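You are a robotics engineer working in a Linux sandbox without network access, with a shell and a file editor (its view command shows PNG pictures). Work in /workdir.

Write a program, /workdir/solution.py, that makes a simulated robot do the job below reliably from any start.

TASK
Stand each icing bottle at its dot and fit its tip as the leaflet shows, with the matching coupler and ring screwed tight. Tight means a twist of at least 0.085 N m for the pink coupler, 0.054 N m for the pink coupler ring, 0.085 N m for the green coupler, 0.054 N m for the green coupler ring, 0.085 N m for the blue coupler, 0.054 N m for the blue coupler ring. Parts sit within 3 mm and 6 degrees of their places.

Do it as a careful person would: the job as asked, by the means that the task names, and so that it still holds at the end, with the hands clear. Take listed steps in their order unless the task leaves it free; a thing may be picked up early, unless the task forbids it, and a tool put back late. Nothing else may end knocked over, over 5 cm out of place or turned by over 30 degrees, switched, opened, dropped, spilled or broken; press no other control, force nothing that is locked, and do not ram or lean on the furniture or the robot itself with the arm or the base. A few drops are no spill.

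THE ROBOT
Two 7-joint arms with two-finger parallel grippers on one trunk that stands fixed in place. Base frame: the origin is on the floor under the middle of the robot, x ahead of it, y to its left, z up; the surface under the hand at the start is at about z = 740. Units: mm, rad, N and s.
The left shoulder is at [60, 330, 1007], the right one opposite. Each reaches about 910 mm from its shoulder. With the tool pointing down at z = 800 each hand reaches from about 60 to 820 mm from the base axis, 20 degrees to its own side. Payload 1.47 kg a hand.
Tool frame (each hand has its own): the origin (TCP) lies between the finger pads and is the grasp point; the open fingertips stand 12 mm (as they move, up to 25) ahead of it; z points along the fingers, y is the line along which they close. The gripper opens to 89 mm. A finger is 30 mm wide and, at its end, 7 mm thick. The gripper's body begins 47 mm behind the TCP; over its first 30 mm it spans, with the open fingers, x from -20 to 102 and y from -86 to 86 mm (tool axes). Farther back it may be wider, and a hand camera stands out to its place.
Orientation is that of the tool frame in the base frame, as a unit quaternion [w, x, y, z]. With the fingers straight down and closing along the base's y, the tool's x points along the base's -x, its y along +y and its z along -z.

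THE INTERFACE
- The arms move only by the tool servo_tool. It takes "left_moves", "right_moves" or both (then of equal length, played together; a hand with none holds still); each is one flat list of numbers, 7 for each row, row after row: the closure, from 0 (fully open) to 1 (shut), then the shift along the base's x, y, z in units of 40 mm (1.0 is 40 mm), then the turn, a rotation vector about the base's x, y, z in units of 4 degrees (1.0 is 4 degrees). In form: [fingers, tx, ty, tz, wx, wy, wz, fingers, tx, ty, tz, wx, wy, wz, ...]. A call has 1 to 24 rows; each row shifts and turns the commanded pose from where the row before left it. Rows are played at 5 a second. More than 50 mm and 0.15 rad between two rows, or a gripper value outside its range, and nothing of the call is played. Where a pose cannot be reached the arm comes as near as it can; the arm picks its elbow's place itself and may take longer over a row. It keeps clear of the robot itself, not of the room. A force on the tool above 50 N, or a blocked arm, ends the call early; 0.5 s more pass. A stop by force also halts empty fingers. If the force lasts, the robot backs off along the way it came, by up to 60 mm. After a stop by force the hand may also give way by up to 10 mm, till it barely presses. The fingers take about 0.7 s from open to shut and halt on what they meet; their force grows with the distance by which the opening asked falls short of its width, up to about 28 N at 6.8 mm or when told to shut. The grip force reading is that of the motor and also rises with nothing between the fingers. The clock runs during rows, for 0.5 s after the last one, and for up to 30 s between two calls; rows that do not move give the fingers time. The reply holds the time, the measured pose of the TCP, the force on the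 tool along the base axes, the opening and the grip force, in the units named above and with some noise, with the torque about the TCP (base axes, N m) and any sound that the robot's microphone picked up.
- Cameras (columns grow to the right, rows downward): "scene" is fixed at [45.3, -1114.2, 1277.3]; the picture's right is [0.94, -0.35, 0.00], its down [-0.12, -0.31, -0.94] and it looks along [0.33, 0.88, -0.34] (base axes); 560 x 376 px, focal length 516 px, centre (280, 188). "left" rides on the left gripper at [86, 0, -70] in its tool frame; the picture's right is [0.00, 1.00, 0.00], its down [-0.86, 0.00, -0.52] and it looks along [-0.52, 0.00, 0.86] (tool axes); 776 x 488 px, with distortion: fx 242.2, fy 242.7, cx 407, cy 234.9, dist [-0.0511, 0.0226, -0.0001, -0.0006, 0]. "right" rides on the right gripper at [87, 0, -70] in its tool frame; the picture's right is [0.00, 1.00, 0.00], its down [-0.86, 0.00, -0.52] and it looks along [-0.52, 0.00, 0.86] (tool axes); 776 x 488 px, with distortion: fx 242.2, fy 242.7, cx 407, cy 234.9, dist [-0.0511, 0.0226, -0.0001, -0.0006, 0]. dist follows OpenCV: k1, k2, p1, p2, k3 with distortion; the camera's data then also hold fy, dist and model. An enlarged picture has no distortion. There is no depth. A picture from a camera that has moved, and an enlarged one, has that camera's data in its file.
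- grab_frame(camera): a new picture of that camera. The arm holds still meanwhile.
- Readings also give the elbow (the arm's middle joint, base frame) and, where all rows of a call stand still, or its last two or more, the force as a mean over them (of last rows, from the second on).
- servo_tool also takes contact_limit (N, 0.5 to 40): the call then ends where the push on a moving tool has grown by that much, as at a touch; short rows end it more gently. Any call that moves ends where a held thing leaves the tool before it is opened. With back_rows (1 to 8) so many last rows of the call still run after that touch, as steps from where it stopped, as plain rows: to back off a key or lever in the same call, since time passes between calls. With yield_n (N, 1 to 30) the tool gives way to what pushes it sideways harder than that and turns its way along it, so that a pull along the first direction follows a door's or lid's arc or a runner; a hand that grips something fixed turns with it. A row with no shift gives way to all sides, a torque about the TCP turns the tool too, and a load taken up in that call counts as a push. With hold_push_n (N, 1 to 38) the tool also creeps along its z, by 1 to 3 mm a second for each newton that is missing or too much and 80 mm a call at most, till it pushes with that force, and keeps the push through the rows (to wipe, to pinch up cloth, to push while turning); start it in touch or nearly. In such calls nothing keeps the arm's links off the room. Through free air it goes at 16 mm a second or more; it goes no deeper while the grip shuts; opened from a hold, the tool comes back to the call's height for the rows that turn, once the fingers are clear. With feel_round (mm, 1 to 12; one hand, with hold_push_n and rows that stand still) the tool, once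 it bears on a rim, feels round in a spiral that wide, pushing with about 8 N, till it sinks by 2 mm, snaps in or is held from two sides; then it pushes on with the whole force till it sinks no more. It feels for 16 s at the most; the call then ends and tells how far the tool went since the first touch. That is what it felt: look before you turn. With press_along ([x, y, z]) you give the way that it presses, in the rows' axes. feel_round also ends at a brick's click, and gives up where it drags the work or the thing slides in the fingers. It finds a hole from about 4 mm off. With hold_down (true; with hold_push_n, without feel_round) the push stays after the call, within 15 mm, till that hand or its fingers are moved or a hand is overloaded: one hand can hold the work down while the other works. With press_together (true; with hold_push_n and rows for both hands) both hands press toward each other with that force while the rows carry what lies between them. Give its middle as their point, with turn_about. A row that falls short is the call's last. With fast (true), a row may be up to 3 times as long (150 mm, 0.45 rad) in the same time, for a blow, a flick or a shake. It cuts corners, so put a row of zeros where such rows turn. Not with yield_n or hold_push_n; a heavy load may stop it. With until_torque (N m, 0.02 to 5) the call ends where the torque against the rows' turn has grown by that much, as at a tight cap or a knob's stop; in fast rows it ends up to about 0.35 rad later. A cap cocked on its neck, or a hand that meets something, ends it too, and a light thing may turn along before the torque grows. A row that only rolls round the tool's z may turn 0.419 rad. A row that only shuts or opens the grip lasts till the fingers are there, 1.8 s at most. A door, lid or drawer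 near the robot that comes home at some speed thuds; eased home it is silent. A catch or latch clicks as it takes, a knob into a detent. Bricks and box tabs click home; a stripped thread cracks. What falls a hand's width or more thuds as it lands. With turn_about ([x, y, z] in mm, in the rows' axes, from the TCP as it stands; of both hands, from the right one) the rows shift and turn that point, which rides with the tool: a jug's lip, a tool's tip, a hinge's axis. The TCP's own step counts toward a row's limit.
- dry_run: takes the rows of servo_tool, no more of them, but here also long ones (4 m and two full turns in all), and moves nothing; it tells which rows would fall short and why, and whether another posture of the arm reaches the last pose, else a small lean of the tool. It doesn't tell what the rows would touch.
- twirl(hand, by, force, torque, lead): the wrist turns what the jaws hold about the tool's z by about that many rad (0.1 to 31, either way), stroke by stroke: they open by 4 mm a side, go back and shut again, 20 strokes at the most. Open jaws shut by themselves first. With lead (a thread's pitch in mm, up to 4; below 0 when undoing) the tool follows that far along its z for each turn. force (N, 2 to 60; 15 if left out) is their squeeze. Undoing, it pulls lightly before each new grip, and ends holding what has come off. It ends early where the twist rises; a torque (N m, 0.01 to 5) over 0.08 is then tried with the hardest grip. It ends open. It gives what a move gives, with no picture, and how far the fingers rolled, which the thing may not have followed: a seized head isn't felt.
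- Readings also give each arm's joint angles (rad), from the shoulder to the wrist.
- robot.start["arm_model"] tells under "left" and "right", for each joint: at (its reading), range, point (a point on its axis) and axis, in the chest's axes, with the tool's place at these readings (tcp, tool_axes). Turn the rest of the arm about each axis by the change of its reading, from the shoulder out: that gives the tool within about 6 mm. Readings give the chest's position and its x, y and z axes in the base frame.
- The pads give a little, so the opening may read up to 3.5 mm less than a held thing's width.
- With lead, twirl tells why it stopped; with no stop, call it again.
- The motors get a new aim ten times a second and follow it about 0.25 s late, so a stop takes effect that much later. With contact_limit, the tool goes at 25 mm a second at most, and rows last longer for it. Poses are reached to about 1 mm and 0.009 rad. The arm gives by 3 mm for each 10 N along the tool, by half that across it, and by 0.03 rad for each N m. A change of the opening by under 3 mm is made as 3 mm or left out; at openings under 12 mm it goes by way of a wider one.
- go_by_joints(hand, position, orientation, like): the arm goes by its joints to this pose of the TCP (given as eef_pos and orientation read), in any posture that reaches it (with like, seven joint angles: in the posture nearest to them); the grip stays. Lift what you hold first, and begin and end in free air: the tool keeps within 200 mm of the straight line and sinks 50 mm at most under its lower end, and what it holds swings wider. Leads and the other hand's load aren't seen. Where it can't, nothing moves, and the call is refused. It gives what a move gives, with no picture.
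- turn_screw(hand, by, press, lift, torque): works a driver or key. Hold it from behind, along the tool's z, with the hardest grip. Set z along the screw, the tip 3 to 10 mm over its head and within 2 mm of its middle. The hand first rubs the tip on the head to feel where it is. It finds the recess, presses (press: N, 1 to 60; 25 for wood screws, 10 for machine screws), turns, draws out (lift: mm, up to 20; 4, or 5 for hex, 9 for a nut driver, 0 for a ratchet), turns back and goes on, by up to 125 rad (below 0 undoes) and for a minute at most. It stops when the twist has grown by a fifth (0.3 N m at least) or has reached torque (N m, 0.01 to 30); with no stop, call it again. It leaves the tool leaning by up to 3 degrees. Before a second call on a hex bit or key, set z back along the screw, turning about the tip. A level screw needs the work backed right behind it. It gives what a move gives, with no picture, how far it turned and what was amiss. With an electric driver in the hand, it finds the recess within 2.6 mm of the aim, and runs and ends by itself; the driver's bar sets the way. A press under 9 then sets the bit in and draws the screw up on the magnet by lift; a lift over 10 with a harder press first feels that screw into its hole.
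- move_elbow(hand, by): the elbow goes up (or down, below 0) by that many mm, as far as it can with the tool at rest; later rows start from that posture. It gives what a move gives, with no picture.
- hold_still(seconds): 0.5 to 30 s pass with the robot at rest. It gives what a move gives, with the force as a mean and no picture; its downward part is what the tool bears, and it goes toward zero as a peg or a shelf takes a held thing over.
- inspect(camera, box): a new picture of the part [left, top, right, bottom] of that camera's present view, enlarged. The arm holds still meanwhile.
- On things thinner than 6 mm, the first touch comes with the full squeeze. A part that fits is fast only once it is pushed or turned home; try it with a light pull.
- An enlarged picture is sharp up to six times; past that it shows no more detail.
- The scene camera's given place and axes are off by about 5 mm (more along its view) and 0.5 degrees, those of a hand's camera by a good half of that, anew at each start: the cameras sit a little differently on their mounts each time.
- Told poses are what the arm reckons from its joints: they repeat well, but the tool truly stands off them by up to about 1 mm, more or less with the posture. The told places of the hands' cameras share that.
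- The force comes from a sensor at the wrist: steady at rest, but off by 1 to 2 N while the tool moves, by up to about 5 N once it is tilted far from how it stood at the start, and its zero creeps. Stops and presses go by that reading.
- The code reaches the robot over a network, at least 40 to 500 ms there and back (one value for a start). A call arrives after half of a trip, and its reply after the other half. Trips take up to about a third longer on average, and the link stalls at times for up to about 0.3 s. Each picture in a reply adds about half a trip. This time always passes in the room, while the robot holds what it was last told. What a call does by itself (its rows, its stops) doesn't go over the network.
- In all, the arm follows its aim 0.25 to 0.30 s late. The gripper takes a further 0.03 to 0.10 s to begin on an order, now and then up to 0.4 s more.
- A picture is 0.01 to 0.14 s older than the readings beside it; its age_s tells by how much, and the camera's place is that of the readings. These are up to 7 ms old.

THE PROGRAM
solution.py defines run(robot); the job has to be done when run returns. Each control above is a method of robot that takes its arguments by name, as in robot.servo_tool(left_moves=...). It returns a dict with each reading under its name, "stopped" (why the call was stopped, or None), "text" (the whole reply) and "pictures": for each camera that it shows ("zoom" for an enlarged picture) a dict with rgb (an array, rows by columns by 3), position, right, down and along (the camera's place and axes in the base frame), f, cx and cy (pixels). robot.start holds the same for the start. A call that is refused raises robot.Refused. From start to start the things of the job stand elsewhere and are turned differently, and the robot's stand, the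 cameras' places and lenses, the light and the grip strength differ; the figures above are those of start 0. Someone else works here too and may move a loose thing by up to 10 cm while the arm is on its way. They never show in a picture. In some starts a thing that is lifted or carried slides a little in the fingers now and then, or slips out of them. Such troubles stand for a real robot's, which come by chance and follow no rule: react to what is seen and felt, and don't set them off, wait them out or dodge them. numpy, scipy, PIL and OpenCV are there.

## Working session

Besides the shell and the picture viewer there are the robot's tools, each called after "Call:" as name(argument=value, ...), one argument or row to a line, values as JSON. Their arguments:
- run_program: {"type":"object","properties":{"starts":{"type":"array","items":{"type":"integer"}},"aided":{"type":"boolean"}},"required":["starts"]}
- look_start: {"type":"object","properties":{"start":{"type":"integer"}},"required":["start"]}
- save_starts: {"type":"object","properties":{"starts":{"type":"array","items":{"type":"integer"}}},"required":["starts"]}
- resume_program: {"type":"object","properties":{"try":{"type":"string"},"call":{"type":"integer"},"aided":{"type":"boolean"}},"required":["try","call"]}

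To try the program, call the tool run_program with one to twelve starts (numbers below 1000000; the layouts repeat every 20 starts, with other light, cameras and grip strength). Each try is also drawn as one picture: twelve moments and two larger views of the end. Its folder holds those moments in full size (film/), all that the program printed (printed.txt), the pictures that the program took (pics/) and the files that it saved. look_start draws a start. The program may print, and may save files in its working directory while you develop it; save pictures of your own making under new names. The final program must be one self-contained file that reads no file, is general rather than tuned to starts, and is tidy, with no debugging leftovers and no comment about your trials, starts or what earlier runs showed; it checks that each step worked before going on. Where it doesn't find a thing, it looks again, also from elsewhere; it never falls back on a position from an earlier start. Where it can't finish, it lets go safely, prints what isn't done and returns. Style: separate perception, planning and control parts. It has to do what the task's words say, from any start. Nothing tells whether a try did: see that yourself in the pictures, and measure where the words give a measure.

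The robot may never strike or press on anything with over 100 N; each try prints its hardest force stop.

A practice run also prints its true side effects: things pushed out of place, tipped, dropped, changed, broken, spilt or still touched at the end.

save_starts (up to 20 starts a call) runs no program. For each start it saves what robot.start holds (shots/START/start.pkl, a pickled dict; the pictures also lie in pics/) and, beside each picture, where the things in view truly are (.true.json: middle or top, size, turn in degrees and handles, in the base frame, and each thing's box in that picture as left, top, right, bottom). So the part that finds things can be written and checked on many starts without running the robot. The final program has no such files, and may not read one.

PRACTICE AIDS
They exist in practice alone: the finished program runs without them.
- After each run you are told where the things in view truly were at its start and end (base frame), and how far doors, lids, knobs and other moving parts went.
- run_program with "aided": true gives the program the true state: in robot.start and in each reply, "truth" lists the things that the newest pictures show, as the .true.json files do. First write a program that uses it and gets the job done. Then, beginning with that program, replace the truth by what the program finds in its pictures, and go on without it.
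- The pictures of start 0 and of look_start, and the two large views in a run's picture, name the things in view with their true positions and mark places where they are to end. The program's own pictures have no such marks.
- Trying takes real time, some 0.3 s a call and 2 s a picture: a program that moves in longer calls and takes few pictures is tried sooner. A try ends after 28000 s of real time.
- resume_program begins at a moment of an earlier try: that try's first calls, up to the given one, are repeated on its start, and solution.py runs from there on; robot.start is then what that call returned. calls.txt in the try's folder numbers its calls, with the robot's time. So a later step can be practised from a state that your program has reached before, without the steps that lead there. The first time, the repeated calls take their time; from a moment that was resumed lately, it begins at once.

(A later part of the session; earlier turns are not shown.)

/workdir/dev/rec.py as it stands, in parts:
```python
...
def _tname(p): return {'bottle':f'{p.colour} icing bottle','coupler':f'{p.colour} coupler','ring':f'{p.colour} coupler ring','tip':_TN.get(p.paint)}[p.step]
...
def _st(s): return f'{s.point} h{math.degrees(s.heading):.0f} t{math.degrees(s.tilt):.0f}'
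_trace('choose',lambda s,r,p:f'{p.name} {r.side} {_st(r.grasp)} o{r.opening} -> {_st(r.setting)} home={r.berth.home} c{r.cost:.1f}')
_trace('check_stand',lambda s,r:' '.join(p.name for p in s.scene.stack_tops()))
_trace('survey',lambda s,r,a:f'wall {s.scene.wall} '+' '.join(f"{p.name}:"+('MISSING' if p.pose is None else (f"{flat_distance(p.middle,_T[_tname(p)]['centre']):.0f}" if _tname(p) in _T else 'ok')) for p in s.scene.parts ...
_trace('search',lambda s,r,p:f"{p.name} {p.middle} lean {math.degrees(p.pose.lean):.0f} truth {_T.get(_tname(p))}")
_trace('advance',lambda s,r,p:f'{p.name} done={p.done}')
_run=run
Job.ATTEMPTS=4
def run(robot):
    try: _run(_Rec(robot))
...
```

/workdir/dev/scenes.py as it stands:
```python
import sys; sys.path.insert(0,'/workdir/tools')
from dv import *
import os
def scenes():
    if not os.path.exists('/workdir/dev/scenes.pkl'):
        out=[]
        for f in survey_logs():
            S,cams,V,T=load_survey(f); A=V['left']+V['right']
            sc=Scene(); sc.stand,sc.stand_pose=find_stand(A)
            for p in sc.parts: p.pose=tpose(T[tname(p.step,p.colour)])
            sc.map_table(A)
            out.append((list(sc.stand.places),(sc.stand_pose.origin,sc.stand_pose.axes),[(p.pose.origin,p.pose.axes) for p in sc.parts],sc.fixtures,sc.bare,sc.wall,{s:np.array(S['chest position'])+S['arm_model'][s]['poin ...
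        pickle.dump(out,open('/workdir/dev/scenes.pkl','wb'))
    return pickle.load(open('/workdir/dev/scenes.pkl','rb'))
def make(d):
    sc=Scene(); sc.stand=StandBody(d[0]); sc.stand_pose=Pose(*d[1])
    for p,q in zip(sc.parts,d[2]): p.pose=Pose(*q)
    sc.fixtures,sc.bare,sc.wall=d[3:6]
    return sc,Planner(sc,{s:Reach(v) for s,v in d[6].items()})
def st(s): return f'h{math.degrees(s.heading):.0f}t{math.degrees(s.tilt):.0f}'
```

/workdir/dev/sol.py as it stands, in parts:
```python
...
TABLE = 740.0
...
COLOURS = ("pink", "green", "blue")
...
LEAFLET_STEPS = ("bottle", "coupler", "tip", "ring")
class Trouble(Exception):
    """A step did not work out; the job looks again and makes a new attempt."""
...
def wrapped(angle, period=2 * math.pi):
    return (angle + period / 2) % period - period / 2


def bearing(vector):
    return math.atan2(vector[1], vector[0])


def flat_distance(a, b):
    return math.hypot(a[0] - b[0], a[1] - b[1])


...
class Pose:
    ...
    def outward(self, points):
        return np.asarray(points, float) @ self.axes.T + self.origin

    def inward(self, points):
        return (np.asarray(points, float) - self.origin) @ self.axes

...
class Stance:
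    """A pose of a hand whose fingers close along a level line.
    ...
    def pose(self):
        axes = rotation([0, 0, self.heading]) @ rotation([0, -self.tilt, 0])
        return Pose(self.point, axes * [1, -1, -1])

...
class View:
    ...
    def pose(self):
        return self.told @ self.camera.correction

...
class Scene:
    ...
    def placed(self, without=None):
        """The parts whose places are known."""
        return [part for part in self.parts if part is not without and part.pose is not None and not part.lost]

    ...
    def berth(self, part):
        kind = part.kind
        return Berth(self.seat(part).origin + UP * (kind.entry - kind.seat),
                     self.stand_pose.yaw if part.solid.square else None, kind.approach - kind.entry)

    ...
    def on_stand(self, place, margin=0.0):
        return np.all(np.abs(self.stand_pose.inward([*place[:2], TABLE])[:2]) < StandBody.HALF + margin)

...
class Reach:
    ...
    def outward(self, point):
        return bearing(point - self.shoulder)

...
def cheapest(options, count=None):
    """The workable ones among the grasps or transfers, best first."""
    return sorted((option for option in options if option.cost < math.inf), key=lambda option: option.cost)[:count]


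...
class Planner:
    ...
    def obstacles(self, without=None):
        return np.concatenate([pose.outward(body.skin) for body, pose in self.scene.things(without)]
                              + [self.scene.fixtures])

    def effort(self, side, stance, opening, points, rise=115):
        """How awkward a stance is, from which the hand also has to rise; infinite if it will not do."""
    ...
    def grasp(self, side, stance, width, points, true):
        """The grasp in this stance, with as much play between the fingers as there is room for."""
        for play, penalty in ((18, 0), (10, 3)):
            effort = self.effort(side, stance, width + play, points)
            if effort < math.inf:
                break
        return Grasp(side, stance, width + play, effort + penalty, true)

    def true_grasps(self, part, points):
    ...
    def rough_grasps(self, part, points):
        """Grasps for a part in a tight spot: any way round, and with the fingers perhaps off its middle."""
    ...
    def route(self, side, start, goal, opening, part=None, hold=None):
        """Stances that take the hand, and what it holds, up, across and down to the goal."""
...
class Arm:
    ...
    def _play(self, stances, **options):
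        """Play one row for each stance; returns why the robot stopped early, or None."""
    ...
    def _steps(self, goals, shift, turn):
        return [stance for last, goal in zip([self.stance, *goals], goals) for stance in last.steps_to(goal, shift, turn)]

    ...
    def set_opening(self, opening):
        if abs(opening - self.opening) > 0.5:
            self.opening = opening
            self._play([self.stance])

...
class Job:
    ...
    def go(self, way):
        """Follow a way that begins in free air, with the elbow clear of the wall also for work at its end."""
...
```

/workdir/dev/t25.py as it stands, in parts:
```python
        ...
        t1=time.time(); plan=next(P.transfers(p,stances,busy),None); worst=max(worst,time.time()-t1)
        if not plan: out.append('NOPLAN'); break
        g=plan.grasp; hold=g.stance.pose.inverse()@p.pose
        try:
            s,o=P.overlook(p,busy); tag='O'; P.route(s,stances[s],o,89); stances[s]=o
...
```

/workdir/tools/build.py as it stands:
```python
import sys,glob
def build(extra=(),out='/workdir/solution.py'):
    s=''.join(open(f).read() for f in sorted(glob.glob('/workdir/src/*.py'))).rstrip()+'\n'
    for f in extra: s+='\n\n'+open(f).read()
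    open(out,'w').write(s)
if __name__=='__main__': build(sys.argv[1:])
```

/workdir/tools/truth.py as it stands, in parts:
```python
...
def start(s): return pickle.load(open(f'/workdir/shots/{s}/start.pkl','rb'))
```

```bash
cd /workdir/dev && python - <<'E'
s=open('t25.py').read()
s=s.replace("""if not plan: out.append('NOPLAN'); break""","""if not plan:
            out.append('NOPLAN'); pts=P.obstacles(without=p); c=sc.stand_pose.inward(p.middle)
            out.append(f"local {c[:2].round()} yaw {math.degrees(wrapped(bearing(p.pose.axes[:,2])-sc.stand_pose.yaw)):.0f} true {len(cheapest(P.true_grasps(p,pts)))} rough {len(cheapest(P.rough_grasps(p,pts)))} near "+str([(o.name,round(flat_distance(o.middle,p.middle))) for o in sc.placed(p) if flat_distance(o.middle,p.middle)<75])+f' fix {cKDTree(sc.fixtures).query(p.middle)[0]:.0f}'); break""")
open('t25.py','w').write(s)
E
(python t25.py 1 60  > /tmp/a.txt & sleep 2; python t25.py 2 60 > /tmp/b.txt; wait; cat /tmp/a.txt /tmp/b.txt | grep NOPLAN)
```

```text
L1 blue bottle [ 656. -108.] lean90 gap3 ['NOPLAN', 'local [181.  43.] yaw 94 true 0 rough 0 near [] fix 24'] False 0.3
L14 blue coupler [651. -46.] lean90 gap4 ['NOPLAN', 'local [165.  23.] yaw 136 true 0 rough 0 near [] fix 20'] False 1.4
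L1 blue bottle [707.  65.] lean90 gap4 ['NOPLAN', 'local [205. 222.] yaw 81 true 0 rough 0 near [] fix 43'] False 0.3
L14 steel tip [ 665. -211.] lean100 gap5 ['NOPLAN', 'local [ 128. -138.] yaw -84 true 0 rough 0 near [] fix 13'] False 1.0
L10 pink bottle [525. 248.] lean90 gap6 ['NOPLAN', "local [-322.   86.] yaw 103 true 0 rough 0 near [('green bottle', 57)] fix 166"] False 0.3
L8 steel tip [ 642. -262.] lean100 gap4 ['NOPLAN', 'local [ 55. 231.] yaw -34 true 0 rough 0 near [] fix 12'] False 0.9
```

```bash
cd /workdir && cat > dev/drop.py <<'E'
# ---- development drop hook: lets some parts fall on purpose ----
Job.ATTEMPTS=10
_tr=Job.travel; _DR={}
_PLAN=dict(bottle=1,coupler=1,tip=3,ring=2)
def _travel(s,goal,part=None):
    if 'rng' not in _DR:
        r=_DR['rng']=np.random.default_rng(int(abs(s.arms['left'].robot.start['left_eef_pos'][0]*1000+s.arms['right'].robot.start['right_eef_pos'][1]*77)))
        _DR['todo']={(st,COLOURS[i]) for st in LEAFLET_STEPS for i in r.permutation(3)[:_PLAN[st]]}
    r=_DR['rng']
    if part is not None and (part.step,part.colour) in _DR['todo']:
        _DR['todo'].remove((part.step,part.colour)); arm=s.arm; P=s.planner; pts=P.obstacles(without=part)
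        mode=r.choice([0,1,2]) if part.paint!='steel' else 0
        if mode==1:
            way=P.route(arm.side,arm.stance,goal,arm.width,part,arm.hold); s.go(way[:1])
            st=arm._steps(way[1:-1],36,0.13); k=r.integers(0,max(len(st)-2,1))
            if k: arm._play(st[:k])
            arm.opening=part.kind.width+8; arm._play(st[k:k+4])
        else:
            for _ in range(500):
                if mode==0 or _>400: place=part.middle+(goal.point-part.middle)*r.uniform(0,.6)+r.normal(0,30,3)
                else: place=s.scene.stand_pose.outward([r.uniform(-130,130),r.choice([-1,1])*(50+r.uniform(20,40)+(25 if part.step=='bottle' else 0)),0])
                place[2]=TABLE+r.uniform(60,90)+(35 if part.step=='bottle' else 0)
                g=Stance(place,arm.reach.outward(place)+r.uniform(-2,2),r.choice([-.75,.8,1.1,1.3]))
                if s.scene.on_stand(place,15) or P.effort(arm.side,g,part.kind.width+14,pts)>30 or min(flat_distance(place,o.middle) for o in s.scene.placed(part))<50: continue
                try: _tr(s,g,part); break
                except Trouble as e:
                    if 'no clear' not in str(e): raise
            arm.set_opening(part.kind.width+14)
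        arm._play([arm.stance]*3); arm.set_opening(0)
        raise Trouble(f'DEV DROP {mode}')
    return _tr(s,goal,part)
Job.travel=_travel
E
python - <<'E'
p='/workdir/dev/rec.py'; s=open(p).read()
s=s.replace("""f'{p.name} {r.side} {_st(r.grasp)} o{r.opening} -> {_st(r.setting)} home={r.berth.home} c{r.cost:.1f}'""","""f'{p.name} {r.grasp.side} {_st(r.grasp.stance)} o{r.grasp.opening:.0f} true={r.grasp.true} -> {_st(r.setting)} home={bool(r.berth)} c{r.cost:.1f}'""")
s=s.replace("""lean {math.degrees(p.pose.lean):.0f} truth {_T.get(_tname(p))}")""","""lean {math.degrees(p.pose.lean):.0f} truth {[(_T.get(_tname(p)) or {}).get(k) for k in ('centre','tilt')]}")""")
s=s.replace("Job.ATTEMPTS=4\n","")
open(p,'w').write(s)
E
cat > dev/story.sh <<'E'
#!/bin/bash
# condensed story of troubles in a run folder
for d in "$@"; do echo == $d; grep -E "PRINT|search|choose|advance|Trace" $d/detail.txt | awk '/PRINT/{f=1} f{print} /done=True/{f=0}' | awk '/choose/{c=$0;next} {if(c&&c!~/home=True/)print c; c=""; if($0!~/done=False/)print}' | sed -E "s/cpu.*//; s/ [0-9]+s\]/]/; s/ +/ /g; s/\.[0-9]//g; s/PRINT //; s/home=False //" | uniq -f1 | cut -c1-130; done
E
chmod +x dev/story.sh; python tools/build.py dev/rec.py dev/drop.py
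```

```text
(no output)
```

Call:
run_program(
  starts=[436,439,427,429],
  aided=true,
)

```text
start 436: the program ran to its end; ended at 2403 s after 1270 calls; force stops 0; side effects: none; picture: runs/021_start436/film.png
truly, at the start (base frame, mm): icing bottle stand middle [550.0, 27.0, 758.0], turned -14.0 degrees; pink icing bottle middle [676.0, 338.0, 787.0], turned -104.0 degrees; gold star tip middle [722.0, -372.0, 757.0], turned 23.0 degrees; green icing bottle middle [718.0, 420.0, 787.0], turned 165.0 degrees; copper leaf tip middle [578.0, -140.0, 757.0], turned 7.0 degrees; blue icing bottle middle [592.0, 230.0, 787.0], turned -178.0 degrees; steel round tip middle [637.0, -168.0, 757.0], turned -148.0 degrees; pink coupler middle [510.0, 262.0, 757.0], turned -104.0 degrees; pink coupler ring middle [527.0, -228.0, 746.0], turned 77.0 degrees; green coupler middle [605.0, 320.0, 757.0], turned 64.0 degrees; green coupler ring middle [616.0, -271.0, 746.0], turned 117.0 degrees; blue coupler middle [415.0, 340.0, 757.0], turned 37.0 degrees; blue coupler ring middle [564.0, -87.0, 746.0], turned -8.0 degrees; icing bottle leaflet middle [847.0, -56.0, 873.0], turned -91.0 degrees
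truly, at the end (base frame, mm): icing bottle stand middle [550.0, 28.0, 758.0], turned -14.0 degrees; pink icing bottle middle [470.0, 58.0, 793.0], turned -107.0 degrees; gold star tip middle [439.0, -124.0, 748.0], turned -73.0 degrees; green icing bottle middle [552.0, 37.0, 793.0], turned -16.0 degrees; copper leaf tip middle [552.0, 37.0, 870.0], turned 28.0 degrees; blue icing bottle middle [635.0, 16.0, 793.0], turned 164.0 degrees; steel round tip middle [619.0, -174.0, 747.0], turned -75.0 degrees; pink coupler middle [470.0, 58.0, 846.0], turned -116.0 degrees; pink coupler ring middle [527.0, -228.0, 746.0], turned 77.0 degrees; green coupler middle [552.0, 37.0, 846.0], turned 62.0 degrees; green coupler ring middle [552.0, 37.0, 852.0], turned 118.0 degrees; blue coupler middle [635.0, 16.0, 846.0], turned 35.0 degrees; blue coupler ring middle [563.0, -84.0, 746.0], turned -8.0 degrees; icing bottle leaflet middle [847.0, -56.0, 873.0], turned -91.0 degrees
[68] green bottle: DEV DROP 1
[214] green coupler: DEV DROP 1
[300] gold tip: DEV DROP 2
[517] copper tip: DEV DROP 1
[729] steel tip: DEV DROP 0
[751] steel tip: it is not where it was
[823] steel tip: it is not to be seen
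[996] steel tip: it is not to be seen
[1082] steel tip: it is not to be seen
[1106] steel tip: it is not where it was
[1148] steel tip: it is not where it was
[1224] steel tip: it is not to be seen
[1270] Not done: gold tip, steel tip, pink ring, blue ring
calls 1270 time 2402

start 439: the program ran to its end; ended at 2692 s after 1331 calls; force stops 0; side effects: none; picture: runs/021_start439/film.png
truly, at the start (base frame, mm): icing bottle stand middle [591.0, 60.0, 758.0], turned 97.0 degrees; pink icing bottle middle [591.0, 345.0, 787.0], turned -84.0 degrees; gold star tip middle [613.0, -190.0, 757.0], turned -89.0 degrees; green icing bottle middle [589.0, 533.0, 787.0], turned 179.0 degrees; copper leaf tip middle [693.0, -67.0, 757.0], turned 86.0 degrees; blue icing bottle middle [594.0, 247.0, 787.0], turned -31.0 degrees; steel round tip middle [718.0, -161.0, 757.0], turned 45.0 degrees; pink coupler middle [463.0, 260.0, 757.0], turned -26.0 degrees; pink coupler ring middle [484.0, -176.0, 746.0], turned -24.0 degrees; green coupler middle [427.0, 383.0, 757.0], turned 84.0 degrees; green coupler ring middle [620.0, -255.0, 746.0], turned 164.0 degrees; blue coupler middle [501.0, 468.0, 757.0], turned -48.0 degrees; blue coupler ring middle [398.0, -5.0, 746.0], turned -126.0 degrees; icing bottle leaflet middle [893.0, 31.0, 873.0], turned -89.0 degrees
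truly, at the end (base frame, mm): icing bottle stand middle [591.0, 60.0, 758.0], turned 97.0 degrees; pink icing bottle middle [592.0, -25.0, 793.0], turned -83.0 degrees; gold star tip middle [592.0, -24.0, 870.0], turned -63.0 degrees; green icing bottle middle [581.0, 59.0, 793.0], turned -171.0 degrees; copper leaf tip middle [460.0, -65.0, 748.0], turned -34.0 degrees; blue icing bottle middle [570.0, 143.0, 793.0], turned 9.0 degrees; steel round tip middle [702.0, -128.0, 747.0], turned 130.0 degrees; pink coupler middle [592.0, -25.0, 846.0], turned -21.0 degrees; pink coupler ring middle [592.0, -25.0, 852.0], turned -101.0 degrees; green coupler middle [581.0, 59.0, 846.0], turned 95.0 degrees; green coupler ring middle [620.0, -255.0, 746.0], turned 164.0 degrees; blue coupler middle [570.0, 143.0, 846.0], turned -55.0 degrees; blue coupler ring middle [398.0, -5.0, 746.0], turned -126.0 degrees; icing bottle leaflet middle [893.0, 31.0, 873.0], turned -89.0 degrees
[93] blue bottle: DEV DROP 2
[231] blue coupler: DEV DROP 1
[286] gold tip: DEV DROP 2
[514] copper tip: DEV DROP 2
[737] steel tip: DEV DROP 0
[819] steel tip: it is not to be seen
[901] steel tip: it is not to be seen
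[991] steel tip: it is not to be seen
[1067] steel tip: it is not to be seen
[1144] steel tip: it is not where it was
[1159] steel tip: it is not where it was
[1174] steel tip: it is not where it was
[1189] steel tip: it is not where it was
[1211] pink ring: DEV DROP 0
[1331] Not done: copper tip, steel tip, green ring, blue ring
calls 1331 time 2689

start 427: the program ran to its end; ended at 1005 s after 535 calls; force stops 0; side effects: none; picture: runs/021_start427/film.png
truly, at the start (base frame, mm): icing bottle stand middle [492.0, -28.0, 758.0], turned -125.0 degrees; pink icing bottle middle [563.0, 287.0, 787.0], turned 175.0 degrees; gold star tip middle [631.0, -317.0, 757.0], turned -168.0 degrees; green icing bottle middle [627.0, 359.0, 787.0], turned -55.0 degrees; copper leaf tip middle [530.0, -211.0, 757.0], turned -105.0 degrees; blue icing bottle middle [500.0, 187.0, 787.0], turned -120.0 degrees; steel round tip middle [630.0, -212.0, 757.0], turned 66.0 degrees; pink coupler middle [414.0, 169.0, 757.0], turned -180.0 degrees; pink coupler ring middle [484.0, -271.0, 746.0], turned -30.0 degrees; green coupler middle [416.0, 235.0, 757.0], turned 69.0 degrees; green coupler ring middle [537.0, -355.0, 746.0], turned -164.0 degrees; blue coupler middle [452.0, 325.0, 757.0], turned 175.0 degrees; blue coupler ring middle [423.0, -279.0, 746.0], turned 54.0 degrees; icing bottle leaflet middle [774.0, -30.0, 873.0], turned -91.0 degrees
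truly, at the end (base frame, mm): icing bottle stand middle [492.0, -28.0, 758.0], turned -125.0 degrees; pink icing bottle middle [548.0, 36.0, 793.0], turned 143.0 degrees; gold star tip middle [548.0, 36.0, 870.0], turned -124.0 degrees; green icing bottle middle [500.0, -34.0, 793.0], turned -35.0 degrees; copper leaf tip middle [500.0, -34.0, 870.0], turned 62.0 degrees; blue icing bottle middle [471.0, 85.0, 762.0], turned 146.0 degrees; steel round tip middle [630.0, -212.0, 757.0], turned 66.0 degrees; pink coupler middle [548.0, 36.0, 846.0], turned 33.0 degrees; pink coupler ring middle [548.0, 36.0, 852.0], turned -32.0 degrees; green coupler middle [500.0, -34.0, 846.0], turned 74.0 degrees; green coupler ring middle [500.0, -34.0, 852.0], turned -163.0 degrees; blue coupler middle [452.0, 325.0, 757.0], turned 175.0 degrees; blue coupler ring middle [423.0, -279.0, 746.0], turned 54.0 degrees; icing bottle leaflet middle [774.0, -30.0, 873.0], turned -91.0 degrees
[95] blue bottle: DEV DROP 2
[107] blue bottle: neither hand can take it
[112] blue bottle: neither hand can take it
[115] blue bottle: neither hand can take it
[118] blue bottle: neither hand can take it
[121] blue bottle: neither hand can take it
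[124] blue bottle: neither hand can take it
[127] blue bottle: neither hand can take it
[130] blue bottle: neither hand can take it
[133] blue bottle: neither hand can take it
[153] pink coupler: DEV DROP 0
[234] pink coupler: the fingers met something on the way down
[312] gold tip: DEV DROP 2
[414] copper tip: DEV DROP 0
[492] green ring: DEV DROP 1
[535] Not done: blue bottle, blue coupler, steel tip, blue ring
calls 535 time 1004

start 429: the program ran to its end; ended at 944 s after 529 calls; force stops 0; side effects: none; picture: runs/021_start429/film.png
truly, at the start (base frame, mm): icing bottle stand middle [446.0, -134.0, 758.0], turned -120.0 degrees; pink icing bottle middle [571.0, 184.0, 787.0], turned 33.0 degrees; gold star tip middle [573.0, -455.0, 757.0], turned -131.0 degrees; green icing bottle middle [441.0, 251.0, 787.0], turned 130.0 degrees; copper leaf tip middle [534.0, -380.0, 757.0], turned 62.0 degrees; blue icing bottle middle [500.0, 60.0, 787.0], turned 134.0 degrees; steel round tip middle [503.0, -322.0, 757.0], turned -116.0 degrees; pink coupler middle [302.0, -50.0, 757.0], turned -80.0 degrees; pink coupler ring middle [342.0, -379.0, 746.0], turned -46.0 degrees; green coupler middle [430.0, 71.0, 757.0], turned -172.0 degrees; green coupler ring middle [468.0, -466.0, 746.0], turned 16.0 degrees; blue coupler middle [341.0, 173.0, 757.0], turned 113.0 degrees; blue coupler ring middle [379.0, -318.0, 746.0], turned -81.0 degrees
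truly, at the end (base frame, mm): icing bottle stand middle [446.0, -134.0, 758.0], turned -120.0 degrees; pink icing bottle middle [497.0, -65.0, 793.0], turned -32.0 degrees; gold star tip middle [497.0, -64.0, 870.0], turned -119.0 degrees; green icing bottle middle [455.0, -138.0, 793.0], turned 150.0 degrees; copper leaf tip middle [469.0, 98.0, 748.0], turned 135.0 degrees; blue icing bottle middle [489.0, -205.0, 762.0], turned -8.0 degrees; steel round tip middle [499.0, -323.0, 757.0], turned -116.0 degrees; pink coupler middle [497.0, -65.0, 846.0], turned -85.0 degrees; pink coupler ring middle [497.0, -65.0, 852.0], turned -33.0 degrees; green coupler middle [455.0, -138.0, 846.0], turned -149.0 degrees; green coupler ring middle [468.0, -466.0, 746.0], turned 16.0 degrees; blue coupler middle [341.0, 173.0, 757.0], turned 113.0 degrees; blue coupler ring middle [379.0, -318.0, 746.0], turned -81.0 degrees; icing bottle leaflet middle [787.0, -148.0, 873.0], turned -97.0 degrees
[96] blue bottle: DEV DROP 2
[107] blue bottle: neither hand can take it
[111] blue bottle: neither hand can take it
[114] blue bottle: neither hand can take it
[117] blue bottle: neither hand can take it
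[120] blue bottle: neither hand can take it
[123] blue bottle: neither hand can take it
[126] blue bottle: neither hand can take it
[129] blue bottle: neither hand can take it
[132] blue bottle: neither hand can take it
[202] gold tip: DEV DROP 1
[239] copper tip: it is not where it was
[280] copper tip: it is not to be seen
[314] copper tip: it does not look right between the fingers
[338] copper tip: DEV DROP 1
[529] Not done: blue bottle, blue coupler, copper tip, steel tip, green ring, blue ring
calls 529 time 943
```

```bash
cd /workdir && dev/story.sh runs/021_start436 | head -48; dev/story.sh runs/021_start427 runs/021_start429 | head -70
```

```text
== runs/021_start436
[68] green bottle: DEV DROP 1
[78] search green bottle [747 209 762. ] lean 90 truth [[747, 210, 762], 90] 
[83] choose green bottle left [747 210. 779] h-25 t15 o62 true=True -> [ 460 -100 779] h-47 t15 c13 
[100] search green bottle [ 459 -100 762. ] lean 90 truth [[459, -101, 762], 90] 
[105] choose green bottle right [ 462 -104. 780] h-47 t-30 o62 true=True -> [446 -86 792] h-47 t60 c19 
[122] search green bottle [459 -99 787. ] lean 0 truth [[460, -100, 787], 0] 
[146] advance green bottle done=True 
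[214] green coupler: DEV DROP 1
[226] search green coupler [604 319 757] lean 0 truth [[605, 320, 757], 0] 
[253] advance green coupler done=True 
[300] gold tip: DEV DROP 2
[313] search gold tip [421 -10 748] lean 100 truth [[421, -11, 748], 100] 
[318] choose gold tip right [418 -16 766] h-102 t0 o55 true=False -> [ 459. -106 766] h-90 t0 c23 
[333] search gold tip [ 460 -102 748] lean 100 truth [[461, -103, 748], 100] 
[339] choose gold tip right [ 458 -101. 771. ] h163 t45 o36 true=True -> [440 -95 771] h163 t-30 c35 
[355] search gold tip [ 468 -103. 748] lean 100 truth [[469, -103, 748], 100] 
[361] choose gold tip right [ 466 -101 771. ] h160 t45 o36 true=True -> [449 -95 771] h160 t-30 c35 
[376] search gold tip [ 470 -120 748] lean 100 truth [[471, -121, 748], 100] 
[382] choose gold tip right [ 468 -117 771. ] h128 t45 o36 true=True -> [ 457 -103 771] h128 t-30 c35 
[398] search gold tip [ 474 -140 748] lean 100 truth [[474, -141, 748], 100] 
[404] choose gold tip right [ 472 -138 771. ] h134 t45 o36 true=True -> [ 459 -125. 771] h134 t-30 c34 
[420] search gold tip [ 472 -147 748] lean 100 truth [[472, -148, 748], 100] 
[425] choose gold tip right [ 468 -138 768] h115 t0 o36 true=True -> [414 -71 768] h125 t0 c13 
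[441] search gold tip [420 -77 748] lean 100 truth [[421, -78, 748], 100] 
[446] choose gold tip right [419 -75 771. ] h122 t45 o36 true=True -> [409 -59 771] h122 t-30 c35 
[462] search gold tip [423 -78 748] lean 100 truth [[424, -79, 748], 100] 
[467] choose gold tip right [422 -76 771. ] h118 t45 o36 true=True -> [413 -60 771] h118 t-30 c35 
[482] search gold tip [433. -95 748] lean 100 truth [[433, -96, 748], 100] 
[487] choose gold tip right [434 -97 768] h116 t60 o36 true=True -> [425 -80. 769] h116 t-15 c35 
[517] copper tip: DEV DROP 1
[531] search copper tip [ 590. -169 748. ] lean 100 truth [[590, -170, 748], 101] 
[536] choose copper tip right [ 588 -158 770] h97 t-15 o36 true=True -> [ 471 -100. 770] h-0 t-15 c21 
[552] search copper tip [460 -96 748. ] lean 100 truth [[461, -97, 748], 101] 
[559] choose copper tip left [463 -96 771. ] h0 t45 o36 true=True -> [482 -96 771] h0 t-30 c38 
[578] search copper tip [442 -86 748. ] lean 100 truth [[443, -87, 748], 101] 
[583] choose copper tip right [452 -87 768] h-3 t0 o36 true=True -> [ 535 -351 768] h56 t0 c14 
[599] search copper tip [ 530 -360 748. ] lean 100 truth [[530, -360, 748], 101] 
[604] choose copper tip right [ 532 -357 771. ] h55 t45 o36 true=True -> [ 542 -342 771] h55 t-30 c34 
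[620] search copper tip [ 526 -367 748. ] lean 100 truth [[526, -368, 748], 101] 
[625] choose copper tip right [ 528 -365 771] h53 t45 o36 true=True -> [ 539 -350 771] h53 t-30 c34 
[641] search copper tip [ 518 -377 748. ] lean 100 truth [[518, -378, 748], 101] 
[650] choose copper tip right [ 523 -370 768] h54 t0 o36 true=True -> [468 -95 768] h30 t0 c13 
[666] search copper tip [ 458 -100 748. ] lean 100 truth [[459, -101, 748], 101] 
[673] choose copper tip left [ 456 -101 768] h29 t60 o36 true=True -> [474 -92 769] h29 t-15 c36 
[691] search copper tip [468 -95 757. ] lean 0 truth [[469, -96, 757], 0] 
[715] advance copper tip done=True 
[729] steel tip: DEV DROP 0
== runs/021_start427
[95] blue bottle: DEV DROP 2
[107] search blue bottle [471 85. 762. ] lean 90 truth [[471, 85, 762], 90] 
[107] blue bottle: neither hand can take it
[153] pink coupler: DEV DROP 0
[164] search pink coupler [432. 266 754. ] lean 121 truth [[432, 266, 754], 122] 
[169] choose pink coupler left [428. 267 767] h-108 t0 o60 true=False -> [346 19 767] h-77 t0 c16 
[184] search pink coupler [346 20. 754. ] lean 121 truth [[346, 20, 754], 122] 
[189] choose pink coupler left [338. 22 777] h-18 t0 o54 true=True -> [527 238 777] h-72 t0 c10 
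[204] search pink coupler [530 230. 754. ] lean 121 truth [[531, 230, 754], 122] 
[209] choose pink coupler left [529 234 778] h-72 t-30 o54 true=True -> [523 253 769] h-72 t49 c34 
[227] search pink coupler [523 246 757] lean 0 truth [[523, 246, 757], 0] 
[234] pink coupler: the fingers met something on the way down
[268] advance pink coupler done=True 
[312] gold tip: DEV DROP 2
[323] search gold tip [557 -78. 748] lean 100 truth [[558, -78, 748], 100] 
[328] choose gold tip right [561 -78 770] h-42 t-20 o44 true=False -> [348. 22 770] h80 t-20 c22 
[344] search gold tip [344 15. 748] lean 100 truth [[345, 15, 748], 100] 
[358] choose gold tip left [344 12 771. ] h-104 t45 o36 true=True -> [340 -5 771] h-104 t-30 c34 
[374] search gold tip [344 16 757. ] lean 0 truth [[344, 16, 757], 0] 
[396] advance gold tip done=True 
[414] copper tip: DEV DROP 0
[425] search copper tip [ 538 -149 757. ] lean 0 truth [[539, -150, 757], 0] 
[449] advance copper tip done=True 
[492] green ring: DEV DROP 1
[503] search green ring [ 534 -289 746] lean 0 truth [[535, -290, 746], 0] 
[531] advance green ring done=True 
[535] Not done: blue bottle, blue coupler, steel tip, blue ring
== runs/021_start429
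[96] blue bottle: DEV DROP 2
[107] search blue bottle [ 488 -203 762. ] lean 90 truth [[489, -205, 762], 90] 
[107] blue bottle: neither hand can take it
[164] advance pink coupler done=True 
[202] gold tip: DEV DROP 1
[213] search gold tip [ 538 -280 757. ] lean 0 truth [[539, -282, 757], 0] 
[235] advance gold tip done=True 
[239] copper tip: it is not where it was
[280] copper tip: it is not to be seen
[301] search copper tip [ 533 -379 757. ] lean 0 truth [[534, -380, 757], 0] 
[314] copper tip: it does not look right between the fingers
[338] copper tip: DEV DROP 1
[349] search copper tip [ 511. -295 748. ] lean 100 truth [[511, -297, 748], 102] 
[354] choose copper tip right [ 506 -304 768] h63 t0 o36 true=True -> [333 -7 768] h50 t0 c13 
[369] search copper tip [339 -2 748. ] lean 100 truth [[340, -3, 748], 101] 
[377] choose copper tip left [337 -4 771. ] h-130 t45 o36 true=True -> [325 -19 771] h-130 t-30 c34 
[392] search copper tip [355. 12 748. ] lean 100 truth [[355, 12, 748], 101] 
[397] choose copper tip left [353 10 771. ] h-126 t45 o36 true=True -> [342 -4 771] h-126 t-30 c34 
[413] search copper tip [361 31 748. ] lean 100 truth [[362, 31, 748], 101] 
[418] choose copper tip left [352 33 768] h-13 t0 o36 true=True -> [461 104 768] h-29 t0 c12 
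[434] search copper tip [469 95 748. ] lean 100 truth [[469, 95, 748], 101] 
[439] choose copper tip left [459 99 768] h-22 t0 o36 true=True -> [333 7 768] h-50 t0 c12 
[452] search copper tip [340. -0 748. ] lean 100 truth [[340, -1, 748], 101] 
[477] choose copper tip right [333 7. 768] h131 t0 o36 true=True -> [476 107 768] h46 t0 c13 
[524] advance pink ring done=True 
[529] Not done: blue bottle, blue coupler, copper tip, steel tip, green ring, blue ring
```

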